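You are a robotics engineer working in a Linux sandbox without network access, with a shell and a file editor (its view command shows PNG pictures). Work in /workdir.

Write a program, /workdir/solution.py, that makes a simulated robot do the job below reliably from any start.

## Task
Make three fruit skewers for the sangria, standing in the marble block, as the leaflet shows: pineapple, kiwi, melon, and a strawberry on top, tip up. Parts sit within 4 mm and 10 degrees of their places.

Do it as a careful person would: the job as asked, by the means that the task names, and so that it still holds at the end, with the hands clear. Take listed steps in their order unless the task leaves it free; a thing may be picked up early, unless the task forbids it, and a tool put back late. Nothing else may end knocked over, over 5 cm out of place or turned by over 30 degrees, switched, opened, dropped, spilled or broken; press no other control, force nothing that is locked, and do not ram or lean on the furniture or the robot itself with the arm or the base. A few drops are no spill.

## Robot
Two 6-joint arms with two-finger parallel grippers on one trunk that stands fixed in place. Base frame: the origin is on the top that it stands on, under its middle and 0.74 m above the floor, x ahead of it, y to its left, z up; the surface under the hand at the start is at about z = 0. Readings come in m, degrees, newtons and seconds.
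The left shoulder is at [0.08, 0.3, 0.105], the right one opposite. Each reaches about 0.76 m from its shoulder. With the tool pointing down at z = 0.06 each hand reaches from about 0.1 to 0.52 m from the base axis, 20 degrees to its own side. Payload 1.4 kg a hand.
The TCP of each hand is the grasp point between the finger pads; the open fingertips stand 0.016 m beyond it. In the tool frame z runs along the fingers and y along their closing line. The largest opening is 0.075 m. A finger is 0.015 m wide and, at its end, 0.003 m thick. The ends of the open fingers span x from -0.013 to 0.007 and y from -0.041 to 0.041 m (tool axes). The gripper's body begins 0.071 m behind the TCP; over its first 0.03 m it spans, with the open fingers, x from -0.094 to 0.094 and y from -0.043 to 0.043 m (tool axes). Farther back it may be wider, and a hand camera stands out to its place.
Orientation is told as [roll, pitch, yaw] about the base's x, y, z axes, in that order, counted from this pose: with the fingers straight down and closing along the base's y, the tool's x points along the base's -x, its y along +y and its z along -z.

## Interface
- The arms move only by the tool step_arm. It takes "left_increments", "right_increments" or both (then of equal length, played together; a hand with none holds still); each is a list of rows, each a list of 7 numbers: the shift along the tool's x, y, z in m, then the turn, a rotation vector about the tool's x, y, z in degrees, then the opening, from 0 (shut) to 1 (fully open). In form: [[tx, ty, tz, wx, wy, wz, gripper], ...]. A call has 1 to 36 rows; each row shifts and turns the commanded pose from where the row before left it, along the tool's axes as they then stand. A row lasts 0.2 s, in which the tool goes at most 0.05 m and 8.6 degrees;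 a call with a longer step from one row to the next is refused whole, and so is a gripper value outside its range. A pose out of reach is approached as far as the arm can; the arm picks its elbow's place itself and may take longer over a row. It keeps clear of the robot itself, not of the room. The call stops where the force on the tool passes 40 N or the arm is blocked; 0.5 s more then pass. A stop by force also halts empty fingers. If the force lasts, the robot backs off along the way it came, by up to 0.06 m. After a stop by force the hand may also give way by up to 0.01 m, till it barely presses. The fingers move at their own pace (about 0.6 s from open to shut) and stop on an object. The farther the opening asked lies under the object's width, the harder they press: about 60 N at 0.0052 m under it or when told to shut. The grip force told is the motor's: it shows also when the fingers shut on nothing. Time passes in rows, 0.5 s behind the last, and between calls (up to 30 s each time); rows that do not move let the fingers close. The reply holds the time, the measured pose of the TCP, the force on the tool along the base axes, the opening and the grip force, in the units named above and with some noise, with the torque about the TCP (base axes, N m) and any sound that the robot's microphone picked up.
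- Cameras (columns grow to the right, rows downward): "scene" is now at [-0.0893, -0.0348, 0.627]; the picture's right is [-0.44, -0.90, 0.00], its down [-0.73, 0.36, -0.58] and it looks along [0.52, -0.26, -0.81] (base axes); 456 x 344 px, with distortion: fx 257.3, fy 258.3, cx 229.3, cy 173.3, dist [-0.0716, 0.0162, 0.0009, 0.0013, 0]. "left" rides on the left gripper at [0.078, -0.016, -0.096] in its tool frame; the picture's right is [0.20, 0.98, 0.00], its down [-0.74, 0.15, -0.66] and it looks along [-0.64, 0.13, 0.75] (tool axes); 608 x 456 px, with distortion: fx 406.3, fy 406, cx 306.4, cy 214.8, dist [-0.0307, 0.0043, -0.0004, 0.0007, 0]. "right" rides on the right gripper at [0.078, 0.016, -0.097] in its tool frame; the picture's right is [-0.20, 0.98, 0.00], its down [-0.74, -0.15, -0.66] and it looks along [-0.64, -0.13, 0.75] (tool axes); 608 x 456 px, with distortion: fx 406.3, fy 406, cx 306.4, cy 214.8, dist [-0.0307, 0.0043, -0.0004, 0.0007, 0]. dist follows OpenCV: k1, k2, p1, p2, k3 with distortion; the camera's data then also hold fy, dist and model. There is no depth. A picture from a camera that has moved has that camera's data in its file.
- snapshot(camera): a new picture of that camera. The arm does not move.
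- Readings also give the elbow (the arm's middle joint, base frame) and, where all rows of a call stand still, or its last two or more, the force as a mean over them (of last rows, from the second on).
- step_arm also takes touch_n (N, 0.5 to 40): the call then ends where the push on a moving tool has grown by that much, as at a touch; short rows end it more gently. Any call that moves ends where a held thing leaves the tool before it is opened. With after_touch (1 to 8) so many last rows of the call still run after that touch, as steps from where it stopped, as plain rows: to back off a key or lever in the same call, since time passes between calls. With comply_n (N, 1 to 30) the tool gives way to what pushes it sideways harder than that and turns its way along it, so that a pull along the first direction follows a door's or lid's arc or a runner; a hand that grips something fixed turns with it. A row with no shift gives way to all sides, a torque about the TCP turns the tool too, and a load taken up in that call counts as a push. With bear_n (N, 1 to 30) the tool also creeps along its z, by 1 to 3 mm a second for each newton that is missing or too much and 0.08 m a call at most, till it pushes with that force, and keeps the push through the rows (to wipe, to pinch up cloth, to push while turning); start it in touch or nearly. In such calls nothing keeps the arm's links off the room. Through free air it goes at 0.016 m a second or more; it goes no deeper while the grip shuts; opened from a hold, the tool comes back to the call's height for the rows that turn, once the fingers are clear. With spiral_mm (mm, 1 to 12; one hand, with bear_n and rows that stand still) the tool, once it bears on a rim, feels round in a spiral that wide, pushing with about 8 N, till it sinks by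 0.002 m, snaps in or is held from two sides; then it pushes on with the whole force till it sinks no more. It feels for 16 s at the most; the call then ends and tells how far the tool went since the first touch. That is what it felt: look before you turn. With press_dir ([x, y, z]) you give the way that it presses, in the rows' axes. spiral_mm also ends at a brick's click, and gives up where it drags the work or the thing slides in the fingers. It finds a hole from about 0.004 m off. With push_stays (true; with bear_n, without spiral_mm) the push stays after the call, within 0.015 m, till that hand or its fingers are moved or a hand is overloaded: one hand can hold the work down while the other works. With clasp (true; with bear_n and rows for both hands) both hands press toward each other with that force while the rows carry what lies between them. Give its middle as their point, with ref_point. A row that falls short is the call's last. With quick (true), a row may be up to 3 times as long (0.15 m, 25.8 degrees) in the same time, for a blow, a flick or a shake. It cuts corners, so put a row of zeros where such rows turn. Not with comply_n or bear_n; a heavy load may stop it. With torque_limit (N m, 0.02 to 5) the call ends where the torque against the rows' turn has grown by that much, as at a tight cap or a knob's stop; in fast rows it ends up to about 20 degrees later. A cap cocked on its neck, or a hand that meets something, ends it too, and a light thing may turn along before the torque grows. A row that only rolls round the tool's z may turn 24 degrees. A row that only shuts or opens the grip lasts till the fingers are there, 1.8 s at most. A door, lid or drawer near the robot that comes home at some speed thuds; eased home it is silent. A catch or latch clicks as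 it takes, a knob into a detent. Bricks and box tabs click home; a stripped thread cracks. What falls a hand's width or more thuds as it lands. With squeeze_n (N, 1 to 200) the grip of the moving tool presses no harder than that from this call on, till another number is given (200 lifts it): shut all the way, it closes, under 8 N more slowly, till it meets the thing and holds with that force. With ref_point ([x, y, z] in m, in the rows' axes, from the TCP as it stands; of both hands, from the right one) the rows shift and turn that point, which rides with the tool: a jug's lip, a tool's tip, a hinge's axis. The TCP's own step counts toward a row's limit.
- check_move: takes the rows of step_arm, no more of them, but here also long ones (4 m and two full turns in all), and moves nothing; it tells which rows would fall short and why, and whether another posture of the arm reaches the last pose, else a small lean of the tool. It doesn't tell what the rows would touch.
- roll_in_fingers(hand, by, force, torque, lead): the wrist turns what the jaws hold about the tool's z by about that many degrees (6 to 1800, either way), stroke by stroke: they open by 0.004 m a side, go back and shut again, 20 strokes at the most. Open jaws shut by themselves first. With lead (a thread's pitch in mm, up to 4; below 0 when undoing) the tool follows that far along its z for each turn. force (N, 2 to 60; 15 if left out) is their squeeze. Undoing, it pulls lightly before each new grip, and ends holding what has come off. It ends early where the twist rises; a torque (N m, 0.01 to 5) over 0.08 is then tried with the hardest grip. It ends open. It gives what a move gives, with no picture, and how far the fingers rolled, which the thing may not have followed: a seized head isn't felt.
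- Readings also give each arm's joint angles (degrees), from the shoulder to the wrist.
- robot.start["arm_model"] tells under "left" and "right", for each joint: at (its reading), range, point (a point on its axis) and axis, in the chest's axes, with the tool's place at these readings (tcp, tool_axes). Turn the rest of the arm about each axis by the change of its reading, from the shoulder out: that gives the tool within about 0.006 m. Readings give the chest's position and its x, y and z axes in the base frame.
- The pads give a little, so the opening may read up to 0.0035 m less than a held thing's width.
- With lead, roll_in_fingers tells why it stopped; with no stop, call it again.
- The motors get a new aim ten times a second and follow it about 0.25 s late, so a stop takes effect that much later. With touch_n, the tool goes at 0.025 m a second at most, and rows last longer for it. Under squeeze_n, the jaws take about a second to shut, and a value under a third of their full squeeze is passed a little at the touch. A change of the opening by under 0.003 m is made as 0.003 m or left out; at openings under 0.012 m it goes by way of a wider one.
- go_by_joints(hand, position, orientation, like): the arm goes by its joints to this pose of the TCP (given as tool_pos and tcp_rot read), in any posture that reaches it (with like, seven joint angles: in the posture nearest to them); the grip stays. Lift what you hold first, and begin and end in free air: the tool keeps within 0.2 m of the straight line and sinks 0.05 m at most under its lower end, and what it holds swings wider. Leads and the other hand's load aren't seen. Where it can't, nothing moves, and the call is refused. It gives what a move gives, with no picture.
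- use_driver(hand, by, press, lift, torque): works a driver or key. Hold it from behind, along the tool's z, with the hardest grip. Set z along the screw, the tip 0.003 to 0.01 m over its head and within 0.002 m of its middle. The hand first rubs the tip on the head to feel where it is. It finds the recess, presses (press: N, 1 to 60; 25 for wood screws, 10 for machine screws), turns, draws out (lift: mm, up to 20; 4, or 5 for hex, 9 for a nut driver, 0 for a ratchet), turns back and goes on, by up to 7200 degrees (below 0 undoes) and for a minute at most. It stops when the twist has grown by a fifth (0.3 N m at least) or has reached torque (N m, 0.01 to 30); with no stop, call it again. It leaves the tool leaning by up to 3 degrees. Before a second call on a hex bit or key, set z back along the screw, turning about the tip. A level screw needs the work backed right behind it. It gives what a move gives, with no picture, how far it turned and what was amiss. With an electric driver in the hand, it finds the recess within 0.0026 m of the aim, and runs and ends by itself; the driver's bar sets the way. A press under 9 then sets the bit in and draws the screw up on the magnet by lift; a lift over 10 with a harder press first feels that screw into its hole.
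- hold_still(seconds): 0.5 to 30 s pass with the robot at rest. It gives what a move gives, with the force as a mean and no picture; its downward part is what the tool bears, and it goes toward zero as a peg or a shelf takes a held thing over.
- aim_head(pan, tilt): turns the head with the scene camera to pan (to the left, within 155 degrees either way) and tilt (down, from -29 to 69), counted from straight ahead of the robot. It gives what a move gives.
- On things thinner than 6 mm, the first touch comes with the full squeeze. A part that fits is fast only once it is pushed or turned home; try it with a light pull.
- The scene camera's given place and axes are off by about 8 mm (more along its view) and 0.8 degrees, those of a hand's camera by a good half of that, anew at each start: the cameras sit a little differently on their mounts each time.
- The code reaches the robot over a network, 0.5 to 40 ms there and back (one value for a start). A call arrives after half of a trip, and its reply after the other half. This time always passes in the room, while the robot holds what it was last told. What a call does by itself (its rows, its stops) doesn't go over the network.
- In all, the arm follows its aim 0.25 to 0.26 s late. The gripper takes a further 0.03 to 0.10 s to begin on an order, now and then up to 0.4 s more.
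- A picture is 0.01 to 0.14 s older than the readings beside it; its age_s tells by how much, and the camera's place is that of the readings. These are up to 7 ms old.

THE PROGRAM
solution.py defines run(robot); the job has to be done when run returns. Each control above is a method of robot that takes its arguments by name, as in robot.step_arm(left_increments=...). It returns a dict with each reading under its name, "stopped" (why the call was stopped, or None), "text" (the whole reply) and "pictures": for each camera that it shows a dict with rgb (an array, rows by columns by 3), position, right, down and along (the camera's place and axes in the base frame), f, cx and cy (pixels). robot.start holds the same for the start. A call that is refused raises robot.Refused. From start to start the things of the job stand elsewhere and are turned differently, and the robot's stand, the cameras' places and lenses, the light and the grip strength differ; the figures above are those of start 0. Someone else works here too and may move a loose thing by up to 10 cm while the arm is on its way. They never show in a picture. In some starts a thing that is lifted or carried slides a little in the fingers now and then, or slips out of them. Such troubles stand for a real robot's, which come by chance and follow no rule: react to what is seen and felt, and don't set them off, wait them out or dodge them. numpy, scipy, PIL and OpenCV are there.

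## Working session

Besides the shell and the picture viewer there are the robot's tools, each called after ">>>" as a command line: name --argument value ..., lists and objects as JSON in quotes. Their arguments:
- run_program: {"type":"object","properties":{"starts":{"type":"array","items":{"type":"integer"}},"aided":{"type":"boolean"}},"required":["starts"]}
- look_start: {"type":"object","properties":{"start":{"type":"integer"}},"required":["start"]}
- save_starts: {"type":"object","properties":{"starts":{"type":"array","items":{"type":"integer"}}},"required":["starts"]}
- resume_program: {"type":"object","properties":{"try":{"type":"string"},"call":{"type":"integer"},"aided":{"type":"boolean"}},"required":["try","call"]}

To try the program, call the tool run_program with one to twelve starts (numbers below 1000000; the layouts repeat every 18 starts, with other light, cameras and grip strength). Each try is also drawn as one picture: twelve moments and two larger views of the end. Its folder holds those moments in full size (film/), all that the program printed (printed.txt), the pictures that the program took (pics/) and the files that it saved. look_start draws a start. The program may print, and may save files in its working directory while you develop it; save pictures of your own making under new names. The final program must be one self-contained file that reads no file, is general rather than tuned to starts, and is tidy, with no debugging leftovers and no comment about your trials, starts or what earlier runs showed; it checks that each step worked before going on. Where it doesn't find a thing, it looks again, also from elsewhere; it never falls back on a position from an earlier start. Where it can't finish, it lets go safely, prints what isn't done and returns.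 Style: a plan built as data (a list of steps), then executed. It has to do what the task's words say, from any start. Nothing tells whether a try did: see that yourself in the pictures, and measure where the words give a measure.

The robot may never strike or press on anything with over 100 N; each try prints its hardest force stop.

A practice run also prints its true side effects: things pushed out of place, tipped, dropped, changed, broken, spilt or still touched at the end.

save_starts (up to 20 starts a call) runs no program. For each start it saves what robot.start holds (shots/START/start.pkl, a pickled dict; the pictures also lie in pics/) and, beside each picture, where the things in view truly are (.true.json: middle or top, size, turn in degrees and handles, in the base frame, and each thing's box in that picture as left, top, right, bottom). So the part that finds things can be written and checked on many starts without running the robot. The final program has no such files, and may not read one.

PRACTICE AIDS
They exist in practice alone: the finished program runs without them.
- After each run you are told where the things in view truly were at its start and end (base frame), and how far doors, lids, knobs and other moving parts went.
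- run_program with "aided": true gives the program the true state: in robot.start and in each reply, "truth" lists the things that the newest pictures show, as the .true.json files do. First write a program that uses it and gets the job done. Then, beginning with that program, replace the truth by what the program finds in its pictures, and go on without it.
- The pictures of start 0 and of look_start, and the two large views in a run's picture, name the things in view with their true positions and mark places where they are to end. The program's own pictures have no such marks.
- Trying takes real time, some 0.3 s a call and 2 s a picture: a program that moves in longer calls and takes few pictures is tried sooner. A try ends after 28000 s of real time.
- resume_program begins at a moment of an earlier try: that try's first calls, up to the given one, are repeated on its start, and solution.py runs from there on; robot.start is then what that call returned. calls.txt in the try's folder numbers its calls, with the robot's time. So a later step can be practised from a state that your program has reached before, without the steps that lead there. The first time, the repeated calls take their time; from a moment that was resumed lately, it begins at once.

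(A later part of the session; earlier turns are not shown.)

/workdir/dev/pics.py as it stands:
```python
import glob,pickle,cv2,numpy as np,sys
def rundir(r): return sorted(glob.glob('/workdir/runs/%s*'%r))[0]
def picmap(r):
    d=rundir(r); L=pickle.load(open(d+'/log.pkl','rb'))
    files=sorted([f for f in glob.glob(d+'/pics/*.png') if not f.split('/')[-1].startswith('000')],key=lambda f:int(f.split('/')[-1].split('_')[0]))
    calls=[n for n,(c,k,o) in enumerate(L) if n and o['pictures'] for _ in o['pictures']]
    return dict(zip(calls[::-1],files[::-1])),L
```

```bash
cd /workdir; python3 dev/sheet.py 020_start75 3 0.55 o 44 54 199; cp v/a.png v/1.png; python3 dev/sheet.py 020_start72 3 0.55 o 20 22 24; cp v/a.png v/2.png; python3 dev/sheet.py 020_start81 3 0.55 o 408 414 423 ; cp v/a.png v/3.png; python3 - <<'E'
import cv2,numpy as np
cv2.imwrite('/workdir/v/a.png',np.vstack([cv2.imread('/workdir/v/%d.png'%i) for i in (1,2,3)]))
E
awk '($1>=405 && $1<=415) || ($1>=443 && $1<=462)' runs/020_start81/log.txt | cut -c1-170; awk '$1>=2 && $1<=12' runs/020_start72/log.txt | cut -c1-170 | grep -v move
```

```text
405   look l bl 0.98/195 c1 | sk 0.84/58 c0 | me 1.00/48 p0.4 c0 | ki 0.94/48 p1.0 c0 | pi 1.00/31 p0.9 c1 | me hid| sk hid| 
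405 choose strawberry hole 2 left at [339. 217.   5.] tilt 30 t=1044s
407   move l 1 legs to [ 18. -22. 133.  43.  96.  13.] [295. 224.  90.] off [ 1.3 -1.6 -0.4] F [2.0, -1.4, 2.4]
408   look l bl hid| st 0.99/89 p0.7 c0 | 
409   move l 1 legs to [ 16.  -8. 138.  24.  95.  11.] [335. 217.  25.] off [-0.5  0.9  0.3] F [-1.2, -0.6, 1.9]
409 settle 0 calls, left [-0.7  0.7 -0.1]
411 shut [(30.6, 4.5), (30.6, 4.3)]
412   move l 1 legs to [ 16. -11. 131.  35.  95.  11.] [335. 218.  67.] off [-0.7 -0.2  0.7] F [-0.9, -0.6, -3.3]
413   move l 2 legs to [48. 27. 56. 70. 88.  1.] [356. -49. 200.] off [-1.4 -0.8 -2.1] F [-3.5, 4.8, -5.0]
414   look l st 0.50/47 p0.6 c24 st? 0.57/52 p0.6 c40 st? 0.55/49 p0.6 c11 X| bl hid| sk 0.24/20 c11 sk? 0.48/40 c50 sk? 0.54/45 c28 X| st 0.13/8 p0.0 c1 X| H[-0.3  0.  -
414 PRINT strawberry 1: the skewer is not where it was thought to be
443   move l 1 legs to [ 10. -15. 141.  36. 110.  42.] [299. 282.  35.] off [ 0.7 -0.5 -0.3] F [0.3, -0.3, 1.6]
443 settle 0 calls, left [ 0.6 -0.4 -0.6]
444   move l 1 legs to [ 10. -14. 143.  33. 110.  42.] [300. 283.  26.] off [-1.  -0.8 -2.5] F [0.8, -0.5, 4.5]
446   move l 1 legs to [ 14. -21. 138.  47. 112.  47.] [282. 271.  62.] off [-0.9  0.3  0.5] F [-0.9, 2.1, -1.7]
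446 set_down done
446 choose strawberry hole 2 left at [304. 286.   5.] tilt 24 t=1217s
448   move l 1 legs to [ 16. -10. 121.  68. 113.  78.] [288. 255.  93.] off [-1.   0.7  0.4] F [-2.9, 1.1, -1.5]
449   look l bl hid| st 0.95/84 p0.7 c4 | 
450   move l 1 legs to [ 15.  -9. 120.  67. 113.  77.] [297. 255.  93.] off [-0.3  0.6  1. ] F [-2.9, -0.5, -0.7]
451   look l bl hid| st 0.93/84 p0.7 c1 | 
452   move l 1 legs to [  8.  -3. 131.  47. 112.  69.] [311. 285.  25.] off [ 1.2 -1.7  1.1] F [0.2, -0.6, 2.0]
453 settle 1 calls, left [0.5 0.2 0.7]
455 shut [(30.6, 4.8), (30.6, 4.9)]
456   move l 1 legs to [  7.  -7. 124.  58. 111.  69.] [312. 283.  69.] off [-0.8  0.   1.3] F [-0.6, -0.2, -2.8]
457   move l 2 legs to [47. 39. 36. 86. 86. -3.] [349. -50. 197.] off [ 2.5 -0.2  2.7] F [-0.9, -0.1, 1.3]
458   look l st 0.72/71 p0.6 c4 | bl hid| sk 0.95/60 c0 | me 1.00/55 p0.3 c0 | ho 0.88/175 c4 | st 0.87/48 p0.6 c1 | H[-0.4  0.   0.1] -27
459   move l 1 legs to [47. 30. 52. 74. 86. -3.] [351. -50. 192.] off [ 0.4 -0.6  1.3] F [4.4, -5.8, 4.4]
461 settle 2 calls, left [ 0.1 -0.  -0.5]
462   look l st 0.77/75 p0.6 c1 | bl hid| sk 0.96/69 c0 | me 0.98/46 p0.2 c1 | st 0.89/51 p0.6 c1 | H[-0.4  0.1  0.1] -28
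8 survey [ 332.1 -320. ] [ 437.7 -327.5]
10   look r ha 0.90/124 c3 | bl 0.99/270 c0 | sk 0.94/32 c13 | sk 0.80/109 c1 | sk 0.32/9 c4 X| ho 0.70/81 c0 | 
12   look r ha 0.91/125 c0 | bl 0.99/293 c1 | sk 0.62/82 c5 | sk hid| sk 0.85/124 c7 | ho 0.55/84 c7 | 
```

View /workdir/v/a.png

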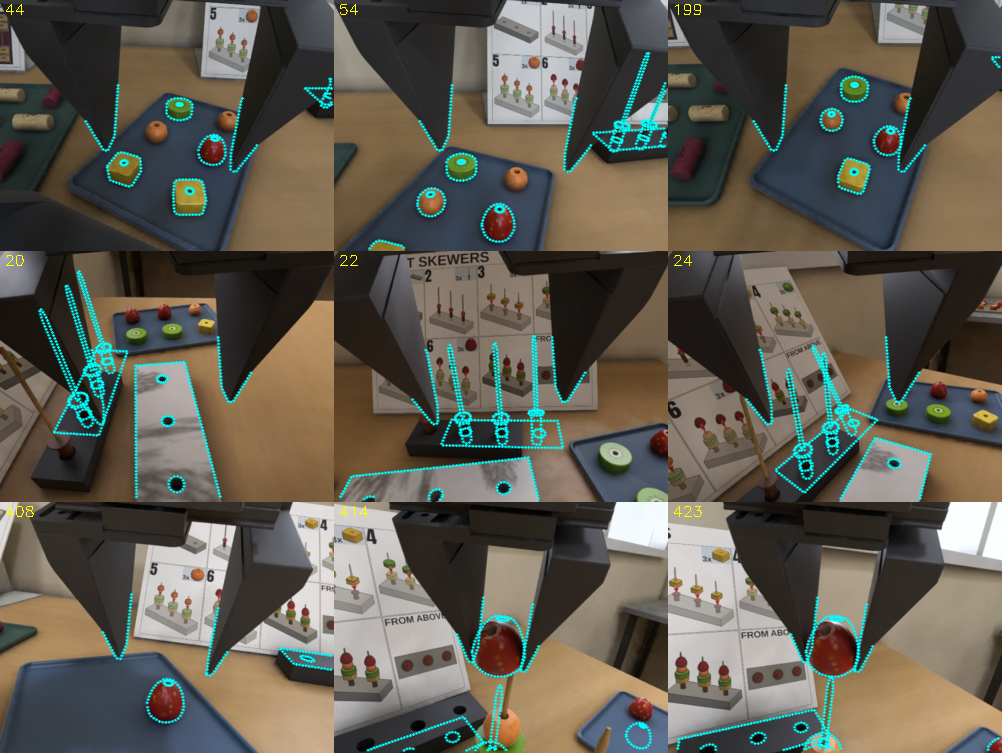

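```bash
cd /workdir; cat /tmp/mr.txt | tail -20; wc -l dev/src/*; cat dev/src/00_head.py dev/src/10_belief.py dev/src/20_shapes.py
```

```text
  116 dev/src/00_head.py
   76 dev/src/10_belief.py
  108 dev/src/20_shapes.py
  203 dev/src/30_vision.py
   52 dev/src/35_topview.py
  315 dev/src/40_arm.py
   91 dev/src/50_space.py
  294 dev/src/60_scene.py
  337 dev/src/70_job.py
 1592 total
"""Three fruit skewers, standing in the marble block.

The arms are soft and their readings are a few degrees off, so everything rests on the cameras:
  Belief   one Kalman filter over the arms' errors, the cameras' mounts and the poses of all things
  Picture  finds the outline of a known shape and hands what it measured to the belief
  Arm      kinematics, and moves that allow for the joints' friction
  Space    clearances and collision-free routes
  Job      the plan (a list of steps) and the skills that carry each step out and check it
Lengths are in metres and angles in radians, unless MM or DEG says otherwise.
"""
from collections import namedtuple
from functools import lru_cache
from itertools import cycle, product

import cv2
import numpy as np
from scipy.optimize import linear_sum_assignment
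from scipy.spatial import ConvexHull
from scipy.spatial.distance import cdist
from scipy.spatial.transform import Rotation

MM, DEG = 1e-3, np.pi / 180
UP = np.array([0.0, 0.0, 1.0])
norm = np.linalg.norm


class Trouble(Exception):
    """A step did not work; it may be tried again from the state that is left."""


class NoWay(Trouble):
    """An arm cannot get to a pose."""


class Blocked(Trouble):
    """A step cannot be begun."""


class Unseen(Trouble):
    """A thing is not where it was thought to be."""

    def __init__(self, thing):
        super().__init__(f'the {thing.shape.name} is not where it was thought to be')
        self.thing = thing


# ---------------------------------------------------------------- geometry

def rigid(matrix, shift):
    """Pose(s) from rotation matrices and positions."""
    shift = np.asarray(shift, float)
    out = np.zeros(np.broadcast_shapes(matrix.shape[:-2], shift.shape[:-1]) + (4, 4))
    out[..., :3, :3], out[..., :3, 3], out[..., 3, 3] = matrix, shift, 1
    return out


def pose(shift=(0, 0, 0), turn=(0.0, 0.0, 0.0)):
    """Pose(s) from positions and rotation vectors."""
    return rigid(Rotation.from_rotvec(turn).as_matrix(), shift)


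def inverse(T):
    back = np.swapaxes(T[..., :3, :3], -1, -2)
    return rigid(back, -(back @ T[..., :3, 3:])[..., 0])


def carry(T, points):
    """Points of a frame, seen from outside it."""
    return np.asarray(points, float) @ np.swapaxes(T[..., :3, :3], -1, -2) + (
        T[..., None, :3, 3] if T.ndim > 2 else T[:3, 3])


def rotation_vector(R):
    axis = (R - np.swapaxes(R, -1, -2))[..., (2, 0, 1), (1, 2, 0)] + 1e-14
    sine = norm(axis, axis=-1, keepdims=True)
    return axis / sine * np.arctan2(sine, np.trace(R, axis1=-2, axis2=-1)[..., None] - 1)


def change(A, B):
    """Shift and rotation vector that lead from A to B, in A's axes."""
    step = inverse(A) @ B
    return np.concatenate([step[..., :3, 3], rotation_vector(step[..., :3, :3])], -1)


def adjoint(T):
    """Turns a small (shift, turn) in T's axes into one in the outer axes."""
    R = T[:3, :3]
    return np.block([[R, np.cross(T[:3, 3], R.T).T], [np.zeros((3, 3)), R]])


def square_up(columns):
    left, _, right = np.linalg.svd(np.array(columns, float).T)
    return left @ right


def pointing(yaw, tilt):
    """Tool axes with the fingers leaning from straight down toward the heading yaw."""
    angles = np.stack(np.broadcast_arrays(yaw, -np.asarray(tilt)), -1)
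    return Rotation.from_euler('ZY', angles).as_matrix() @ np.diag([-1.0, 1.0, -1.0])


def heading(vector):
    return np.arctan2(vector[..., 1], vector[..., 0])


def wrap(angle, period=2 * np.pi):
    return (angle + period / 2) % period - period / 2


def lean(T):
    return np.arccos(np.clip(T[2, 2], -1, 1))


def spread(x, y, z, roll, pitch, yaw):
    """Covariance of a pose, from standard deviations in mm and degrees."""
    return np.diag([x * MM, y * MM, z * MM, roll * DEG, pitch * DEG, yaw * DEG]) ** 2


# ---------------------------------------------------------------- belief

class Belief:
    """Joint covariance of all members; each member keeps its own mean and owns six numbers."""

    def __init__(self):
        self.members, self.cov = [], np.zeros((0, 0))

    def admit(self, member):
        self.members.append(member)
        self.cov = np.pad(self.cov, (0, 6))
        return slice(len(self.cov) - 6, len(self.cov))

    def update(self, jacobian, information, error):
        """Take in that jacobian @ state was measured as error, with the given information matrix."""
        across = self.cov @ jacobian.T
        gain = across @ np.linalg.solve(np.eye(len(error)) + information @ jacobian @ across, information)
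        self.cov -= gain @ across.T
        self.cov = (self.cov + self.cov.T) / 2
        step = gain @ error
        for member in self.members:
            member.correct(step[member.slot])


class Unknown:
    """Six uncertain numbers; doubt is their covariance as long as nothing has been learnt about them."""

    def __init__(self, belief, value, doubt):
        self.belief, self.slot, self.value, self.doubt = belief, belief.admit(self), value, doubt
        self.forget(doubt)

    def forget(self, cov):
        """Keep the mean, but be no surer of it than cov."""
        self.belief.cov[self.slot] = self.belief.cov[:, self.slot] = 0
        self.loosen(cov)

    def loosen(self, cov):
        self.belief.cov[self.slot, self.slot] += cov

    def correct(self, step):
        self.value = self.value + step


class Frame(Unknown):
    """An uncertain pose (value) that rides on a parent, or stands in the room."""

    def __init__(self, belief, value, doubt, parent=None):
        super().__init__(belief, value, doubt)
        self.parent = parent

    def correct(self, step):
        if step.any():
            self.value = self.value @ pose(step[:3], step[3:])

    @property
    def pose(self):
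        return self.parent.pose @ self.value if self.parent else self.value

    def twists(self):
        """How the pose moves in the room for each number of the belief."""
        out = self.parent.twists() if self.parent else np.zeros((6, len(self.belief.cov)))
        out[:, self.slot] += adjoint(self.pose)
        return out

    def seen_from(self, other):
        """Jacobian of the pose relative to another frame, in this frame's axes."""
        return adjoint(inverse(self.pose)) @ (self.twists() - other.twists())

    def rides_on(self, other):
        return self.parent is other or isinstance(self.parent, Frame) and self.parent.rides_on(other)

    def put(self, value, doubt, parent=None):
        self.value, self.doubt, self.parent = value, doubt, parent
        self.forget(doubt)


# ---------------------------------------------------------------- shapes

class Solid:
    """A convex body."""

    def __init__(self, points):
        self.points = np.asarray(points, float)
        self.planes = np.unique(ConvexHull(self.points).equations.round(5), axis=0)
        self.centre = (self.points.min(0) + self.points.max(0)) / 2
        self.radius = norm(self.points - self.centre, axis=1).max()

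    def distance(self, points):
        """Lower bound of the points' distance from the body, negative inside."""
        return (points @ self.planes[:, :3].T + self.planes[:, 3]).max(-1)

    def hides(self, eye, points, margin):
        """Which points lie behind or inside the body, grown by margin."""
        near = self.planes[:, :3] @ eye + self.planes[:, 3] - margin
        slope = (points - eye) @ self.planes[:, :3].T
        crossing = -near / np.where(slope == 0, 1e-12, slope)
        enter = np.where(slope < 0, crossing, 0).max(1)
        return enter < np.where(slope >= 0, crossing, 1).min(1).clip(max=1)


def lathe(profile, at=(0, 0), flat=0, sides=48):
    """Points of rings (height, radius in mm) round a vertical axis; flat makes them rounded squares."""
    angle = (np.arange(sides) + 0.5) * 2 * np.pi / sides
    ring = np.stack([np.cos(angle), np.sin(angle)], 1)
    return np.vstack([np.c_[at + radius * ring + flat * np.sign(ring), np.full(sides, height)]
                      for height, radius in profile]) * MM


def box(xs, ys, zs):
    return np.array(list(product(xs, ys, zs)), float) * MM


# solids hide what lies behind them; drawn are convex point clouds whose outlines show in pictures;
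# balls (x, y, z, radius) stand for the shape when routes are planned.
Shape = namedtuple('Shape', 'name solids drawn balls height width round')


def fruit_shape(name, profile, flat=0):
    height, width = profile[-1][0], 2 * (flat + max(radius for _, radius in profile))
    bores = [lathe([(level, BORE / 2)]) for level in (0, height)]
    balls = [[*point, 9 * MM] for point in lathe([(height / 2, width / 2 - 7)], sides=8)]
    balls += [[0, 0, (height - 9) * MM, 10 * MM]]
    return Shape(name, [Solid(lathe(profile, flat=flat, sides=12))], [lathe(profile, flat=flat)] + bores,
                 np.array(balls), height * MM, width * MM, not flat)


def stand_shape(name, length, width, height, holes, bore):
    xs, ys = (-length / 2, length / 2), (-width / 2, width / 2)
    drawn = [box(np.linspace(*xs, 23), np.linspace(*ys, 8), [height])] + [lathe([(height, bore / 2)], at=(x, 0)) for x in holes]
    grid = box(np.linspace(10 - length / 2, length / 2 - 10, 11),
               np.linspace(10 - width / 2, width / 2 - 10, round(width / 19)), [height - 14])
    return Shape(name, [Solid(box(xs, ys, (0, height)))], drawn, np.c_[grid, np.full(len(grid), 16 * MM)],
                 height * MM, width * MM, False)


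def skewer_shape():
    parts = [[(0, 5.2), (3, 6.8), (46, 6.8)], [(45.1, 10.9), (48.1, 10.9)], [(48, 1.93), (152, 1.93), (160, 0.8)]]
    balls = [[0, 0, z, 2.5] for z in range(53, 159, 7)] + [[0, 0, 44, 11.5], [0, 0, 28, 8], [0, 0, 10, 8]]
    drawn = [lathe(part) for part in parts] + [lathe(parts[1][1:])]
    return Shape('skewer', [Solid(lathe(part, sides=12)) for part in parts], drawn,
                 np.array(balls) * MM, 160 * MM, 3.6 * MM, True)


@lru_cache(maxsize=256)
def hand_shape(opening):
    """Fingers (opening in mm) and palm, in the tool's axes; the fingertips are drawn."""
    levels = [(15.1, -6.2, 0, 2.9), (-10.4, -27.8, 0.6, 7.2), (-55, -68, 3.7, 26), (-71, -94, 4, 29)]
    tips, solids = [], [box((-94, 12), (-50, 50), (-71, -101)), box((-6, 10), (-66, 66), (-64, -71))]
    for side in (1, -1):
        cuts = [box((back, 6), side * (opening / 2 + np.array(faces)), [z]) for z, back, *faces in levels]
        solids += [np.vstack(cuts[:2]), np.vstack(cuts[1:])]
        tips.append(np.vstack([*cuts[:2], (cuts[1] + cuts[2]).mean(0) / 2]))
    return Shape('hand', [Solid(points) for points in solids], tips, None, 0.05, 0, False)


BORE = 7.2
HOLES, SLOTS = (-75, 0, 75), (-55, 0, 55)
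BLOCK = stand_shape('block', 220.3, 76.2, 32, HOLES, 14.8)
HOLDER = stand_shape('holder', 169.3, 55.4, 26.1, SLOTS, 17.1)
SKEWER = skewer_shape()
PINEAPPLE = fruit_shape('pineapple', [(0, 4.7), (0.8, 5.5), (18.1, 5.5), (18.9, 4.7)], flat=8.95)
KIWI = fruit_shape('kiwi', [(0, 19.1), (0.65, 19.7), (15.35, 19.7), (16, 19.1)])
MELON = fruit_shape('melon', [(0, 9.3), (5, 13.1), (11.4, 14.4), (17.8, 13.1), (22.8, 9.3)])
STRAWBERRY = fruit_shape('strawberry', [(0, 11), (4, 14.9), (10, 16.3), (16, 15.2), (22, 13.4), (28, 10.3), (32.2, 6.5)])
FRUITS = (PINEAPPLE, KIWI, MELON, STRAWBERRY)
PARTS = (SKEWER, *FRUITS)
PLATE_FLOOR, SLOT_FLOOR, HOLE_FLOOR, COLLAR = 5 * MM, 6 * MM, 10 * MM, 48 * MM


class Thing(Frame):
    """A frame with a shape; its origin is the middle of its underside."""

    def __init__(self, belief, shape, value, doubt, parent=None):
        super().__init__(belief, value, doubt, parent)
        self.shape = shape

    def point(self, height):
        return carry(self.pose, height * UP)

    @property
    def balls(self):
        return np.c_[carry(self.pose, self.shape.balls[:, :3]), self.shape.balls[:, 3]]
```

```bash
cd /workdir; cat dev/src/30_vision.py dev/src/35_topview.py
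```

```text
# ---------------------------------------------------------------- vision

# Hue, its tolerance (degrees), and the saturations between which a pixel begins to count.
PAINTS = {'pineapple': (-77, 11, 0.50, 0.9), 'kiwi': (-104, 15, 0.12, 0.4),
          'melon': (-48, 12, 0.58, 0.85), 'strawberry': (-8, 20, 0.25, 0.7), 'plate': (130, 25, 0.1, 0.25)}
GREY, TABLE = np.array([0.03, -0.04]), np.array([0.26, -0.42])

Outline = namedtuple('Outline', 'pixels normals flow whole')
Fit = namedtuple('Fit', 'pose information share edges paint')


def lookup(image, pixels):
    """Bilinear samples of an image at an (m, n, 2) array of pixels."""
    return cv2.remap(image, pixels.astype(np.float32), None, cv2.INTER_LINEAR)


def blur(image, sigma):
    return cv2.GaussianBlur(image, (0, 0), sigma)


def camera_pose(data):
    return rigid(square_up([data['right'], data['down'], data['along']]), data['position'])


class Lens:
    """What a camera, whose frame is eye, would see."""

    def __init__(self, data, eye):
        self.eye, self.dist = eye, np.array(data.get('dist', np.zeros(5)), float)
        self.focal = np.array([data['f'], data.get('fy', data['f'])], float)
        self.middle = np.array([data['cx'], data['cy']], float)
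        self.size = np.array(np.shape(data['rgb'])[1::-1])

    def project(self, points):
        """Pixels of points given in the camera's axes."""
        flat = points[..., :2] / points[..., 2:].clip(1e-3)
        x, y = flat[..., 0], flat[..., 1]
        k1, k2, p1, p2, k3 = self.dist
        rr = (x * x + y * y).clip(max=3)
        radial = 1 + rr * (k1 + rr * (k2 + rr * k3))
        bent = np.stack([x * radial + 2 * p1 * x * y + p2 * (rr + 2 * x * x),
                         y * radial + 2 * p2 * x * y + p1 * (rr + 2 * y * y)], -1)
        return bent * self.focal + self.middle

    def inside(self, pixels, border=4):
        return ((pixels > border) & (pixels < self.size - 1 - border)).all(-1)

    def outline(self, shape, place, blockers, spacing=3.0):
        """The visible outline of a shape at a place, and how its pixels flow when the shape moves."""
        view = inverse(self.eye.pose) @ place
        points, tangents = [np.zeros((0, 3))], [np.zeros((0, 3))]
        for cloud in shape.drawn:
            seen = carry(view, cloud)
            ahead = seen[:, 2] > 0.45 * norm(seen, axis=1)
            cloud, seen = cloud[ahead], seen[ahead]
            if len(cloud) < 4:
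                continue
            flat = seen[:, :2] / seen[:, 2:] * self.focal
            a = cv2.convexHull(flat.astype(np.float32), returnPoints=False).ravel()
            b = np.roll(a, -1)
            ends = np.r_[0, np.cumsum(norm(flat[b] - flat[a], axis=1))]
            step = np.clip(spacing, ends[-1] / 300, ends[-1] / 12)
            along = np.arange(step / 2, ends[-1], step)
            k = np.searchsorted(ends, along) - 1
            t, a, b = (along - ends[k]) / np.diff(ends)[k], a[k], b[k]
            t = t * seen[a, 2] / (t * seen[a, 2] + (1 - t) * seen[b, 2])
            tangents.append(cloud[b] - cloud[a])
            points.append(cloud[a] + t[:, None] * tangents[-1])
        points, tangents = np.vstack(points), np.vstack(tangents)
        pixels = self.project(carry(view, points))
        shown, eye = self.inside(pixels), inverse(view)[:3, 3]
        for solid in shape.solids:
            shown[shown] = ~solid.hides(eye, points[shown], -0.3 * MM)
        for solid, where in blockers:
            relative = inverse(where) @ place
            shown[shown] = ~solid.hides(carry(relative, eye), carry(relative, points[shown]), 0.7 * MM)
        whole, points, pixels = len(points), points[shown], pixels[shown]
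        nudged = self.project(carry(view, points[:, None] + 1e-5 * np.eye(3)))
        slide = np.swapaxes(nudged - pixels[:, None], 1, 2) / 1e-5
        along = np.einsum('nij,nj->ni', slide, tangents[shown])
        normals = along[:, ::-1] * (1, -1) / norm(along, axis=1, keepdims=True)
        flow = np.concatenate([slide, np.cross(points[:, None], slide)], 2)
        flow[..., 5] *= not shape.round
        return Outline(pixels, normals, flow, whole)

    def blockers(self, shape, place, things):
        """The solids of other things that may stand between the camera and the shape."""
        eye, hull = self.eye.pose[:3, 3], np.vstack([solid.points for solid in shape.solids])
        middle = (hull.min(0) + hull.max(0)) / 2
        ray, reach = carry(place, middle) - eye, norm(hull - middle, axis=1).max() + 0.02
        found = []
        for thing in things:
            where = thing.pose
            for solid in thing.shape.solids:
                offset = carry(where, solid.centre) - eye
                nearest = ray * np.clip(offset @ ray / (ray @ ray), 0, 1)
                if norm(offset - nearest) < solid.radius + reach and solid.distance(carry(inverse(where), eye)) > MM:
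                    found.append((solid, where))
        return found


class Picture(Lens):
    """What a camera saw."""

    def __init__(self, data, eye):
        super().__init__(data, eye)
        self.rgb = blur(np.asarray(data['rgb'], np.float32), 0.7)
        self.light = self.rgb.mean(2)
        logs = np.log(self.rgb + 8)
        self.chroma = logs[..., ::2] - logs[..., 1:2] - GREY.astype(np.float32)
        self.colour = (2 * self.rgb - self.light[..., None]) / np.float32(np.sqrt(3))
        dx, dy = (cv2.Sobel(self.colour, cv2.CV_32F, *order, scale=1 / 8) for order in ((1, 0), (0, 1)))
        doubled = np.stack([(dx * dx - dy * dy).sum(2), 2 * (dx * dy).sum(2)], -1)
        self.grain = doubled / (norm(doubled, axis=2) + (0.04 * (self.light + 30)) ** 2)[..., None]
        self.maps = {}

    def paint(self, name):
        """How much each pixel (0 to 1) has the colour of the named shape."""
        if name not in self.maps:
            self.maps[name] = np.zeros_like(self.light)
            if name in PAINTS:
                hue, width, pale, full = PAINTS[name]
                off = wrap(heading(self.chroma) - hue * DEG) / (width * DEG)
                strength = ((norm(self.chroma, axis=2) - pale) / (full - pale)).clip(0, 1)
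                self.maps[name] = (np.exp(-off ** 4 / 4) * strength).astype(np.float32)
        return self.maps[name]

    def search(self, shape, outline, cov, random):
        """The likeliest change of pose within cov, by annealing a swarm over edge and colour maps."""
        values, vectors = np.linalg.eigh(cov)
        root = vectors * np.sqrt(values.clip(0))
        pixels, normals, flow = (part[::1 + len(outline.pixels) // 110] for part in outline[:3])
        flow = flow @ root
        across = np.einsum('ni,nij->nj', normals, flow)
        stiffness = across.T @ across / len(across)
        reach = float(np.sqrt(np.trace(stiffness)))
        if reach < 0.8:
            return np.zeros(6)
        doubled = np.stack([normals[:, 0] ** 2 - normals[:, 1] ** 2, 2 * normals[:, 0] * normals[:, 1]], 1)
        swarm = random.normal(0, 1.4, (int(np.clip(150 * reach, 300, 3000)), 6))
        for level in [4] * (reach > 14) + [2] * (reach > 5) + [1, 1, 0.5]:
            if (shape.name, level) not in self.maps:
                layers = np.dstack([self.grain, self.paint(shape.name)]).astype(np.float32)
                self.maps[shape.name, level] = blur(layers, level)
            layers = self.maps[shape.name, level]
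            at = pixels + (swarm @ flow.reshape(-1, 6).T).reshape(len(swarm), -1, 2)
            score = (lookup(layers, at)[..., :2] * doubled).sum(2).mean(1)
            if shape.name in PAINTS:
                score += (lookup(layers, at - 3 * normals) - lookup(layers, at + 3 * normals))[..., 2].mean(1)
            best = swarm[np.argsort(0.004 * (swarm ** 2).sum(1) - score)[:40]]
            stride = np.linalg.cholesky(np.linalg.inv(stiffness / level ** 2 + 3 * np.eye(6)))
            swarm = np.vstack([best, np.repeat(best, 20, 0) + random.normal(size=(800, 6)) @ stride.T])
        return root @ best[0]

    def edges(self, outline, reach):
        """Offset of the nearest clear edge along each normal, and whether there is one."""
        steps = np.arange(-reach - 1, reach + 1.01, 0.5)
        at = outline.pixels[:, None] + steps[:, None] * outline.normals[:, None]
        profile = lookup(self.colour, at)
        slope = norm(profile[:, 2:] - profile[:, :-2], axis=2)
        left, peak, right = slope[:, :-2], slope[:, 1:-1], slope[:, 2:]
        floor = 0.018 * (lookup(self.light, at)[:, 2:-2] + 30)
        nx, ny = outline.normals.T[..., None]
        grain = lookup(self.grain, at[:, 2:-2])
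        square = grain[..., 0] * (nx * nx - ny * ny) + grain[..., 1] * 2 * nx * ny > 0.5 * norm(grain, axis=2)
        worth = np.sqrt(peak) * np.exp(-(steps[2:-2] / reach) ** 2)
        worth *= (peak >= left) & (peak >= right) & (peak > floor) & square
        pick = np.arange(len(worth)), worth.argmax(1)
        bend = np.minimum(left - 2 * peak + right, -1e-6)[pick]
        return steps[2:-2][pick[1]] + 0.25 * ((left - right)[pick] / bend).clip(-1, 1), worth[pick] > 0

    def fit(self, shape, guess, cov, things, random):
        """Where the shape is near the guess, with the information that its edges give; None if it is hidden."""
        blockers = self.blockers(shape, guess, things)
        outline = self.outline(shape, guess, blockers)
        if len(outline.pixels) < 14:
            return None
        moved = self.search(shape, outline, cov, random)
        prior = np.diag([0] * 6 + [1 / 0.35 ** 2, 1 / 0.15 ** 2, 1 / 0.15 ** 2])
        prior[:6, :6] = np.linalg.inv(cov + spread(0.02, 0.02, 0.02, 0.02, 0.02, 0.02))
        state = np.r_[moved, 0, 0, 0]
        for reach in (4, 3, 2.5):
            linear = state[:6].copy()
            place = guess @ pose(linear[:3], linear[3:])
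            outline = self.outline(shape, place, blockers)
            if len(outline.pixels) < 14:
                return None
            offsets, found = self.edges(outline, reach)
            rows = np.c_[np.einsum('ni,nij->nj', outline.normals, outline.flow), np.ones(len(found)), outline.normals]
            offsets = offsets + rows[:, :6] @ linear
            for tolerance in (reach / 2, 1.0, 0.7, 0.6):
                weight = found / (1 + ((offsets - rows @ state) / tolerance) ** 2) / 0.7 ** 2
                data, pull = rows.T * weight @ rows, rows.T * weight @ offsets
                state = np.linalg.solve(data + prior, pull)
        matched = found & (abs(offsets - rows @ state) < 1)
        unbias = data[:6, 6:] @ np.linalg.inv(data[6:, 6:] + prior[6:, 6:])
        information, pull = data[:6, :6] - unbias @ data[6:, :6], pull[:6] - unbias @ pull[6:]
        error = np.linalg.solve(information + 1e-3 * prior[:6, :6], pull + 1e-3 * prior[:6, :6] @ state[:6])
        core = outline.pixels - 3 * outline.normals
        paint = lookup(self.paint(shape.name), core[None]).mean() if shape.name in PAINTS else 1.0
        return Fit(guess @ pose(state[:3], state[3:6]), (information, error), matched.mean(), matched.sum(), paint)


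class TopView:
    """A picture laid flat on the table, for finding things of unknown place; balls hide parts of it."""

    CELL = 5 * MM

    def __init__(self, picture, height, balls=()):
        self.picture, eye = picture, picture.eye.pose
        x, y = np.meshgrid(np.arange(-0.05, 0.66, self.CELL), np.arange(-0.85, 0.85, self.CELL), indexing='ij')
        self.points = np.stack([x, y, np.full_like(x, height)], -1)
        seen = carry(inverse(eye), self.points)
        rays, self.pixels = seen / norm(seen, axis=2, keepdims=True), picture.project(seen)
        self.valid = picture.inside(self.pixels, 0) & (rays[..., 2] > 0.5)
        for *centre, radius in balls:
            centre = carry(inverse(eye), centre)
            self.valid &= rays @ centre < np.sqrt(max(centre @ centre - radius ** 2, 0))

    def layer(self, image):
        return lookup(image.astype(np.float32), self.pixels) * self.valid

    def peaks(self, score, least, apart):
        """Cells of the local maxima, best first."""
        size = 2 * int(apart / self.CELL) + 1
        cells = np.argwhere((score >= cv2.dilate(score, np.ones((size, size)))) & (score > least) & self.valid)
        return sorted(map(tuple, cells), key=lambda cell: -score[cell])

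    def fruit(self, shape):
        """(score, point) of the blobs that have the fruit's colour and size; those on a plate score higher."""
        paint = self.layer(self.picture.paint(shape.name))
        score = blur(paint, 7 * MM / self.CELL) - 1.3 * blur(paint, 24 * MM / self.CELL)
        plate = blur(self.layer(self.picture.paint('plate')), 24 * MM / self.CELL)
        return [(score[cell] + plate[cell], self.points[cell]) for cell in self.peaks(score, 0.06, 0.025)]

    def stands(self, shape):
        """(score, pose) of the colourless bars that have the block's or the holder's size and shade."""
        picture = self.picture
        wood = self.layer(norm(picture.chroma - (TABLE - GREY), axis=2) < 0.2)
        shade = self.layer(picture.light)
        shade /= np.median(shade[wood > 0.9]) if wood.max() > 0.9 else 128
        grey = ((0.36 - self.layer(norm(picture.chroma, axis=2))) / 0.16).clip(0, 1) * self.valid
        body = grey * ((shade - 0.7) / 0.25 if shape is BLOCK else (0.85 - shade) / 0.3).clip(0, 1)
        half = shape.solids[0].points.max(0)[:2]
        grid = np.stack(np.meshgrid(*[np.arange(-30, 31) * self.CELL] * 2, indexing='ij'), -1)
        yaws, scores = np.arange(0, 180, 6) * DEG, []
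        for yaw in yaws:
            beyond = (abs(grid @ pose(turn=yaw * UP)[:2, :2]) - half).max(2)
            inner, outer = (mask / mask.sum() for mask in (beyond < 0, (beyond > 0.012) & (beyond < 0.032)))
            scores.append(cv2.filter2D(body, -1, inner - 0.7 * outer) + 0.3 * cv2.filter2D(wood, -1, outer - inner))
        best, turn = np.max(scores, 0), yaws[np.argmax(scores, 0)]
        return [(best[cell], pose(self.points[cell] * (1, 1, 0), turn[cell] * UP))
                for cell in self.peaks(best, 0.3, 0.06)]
```

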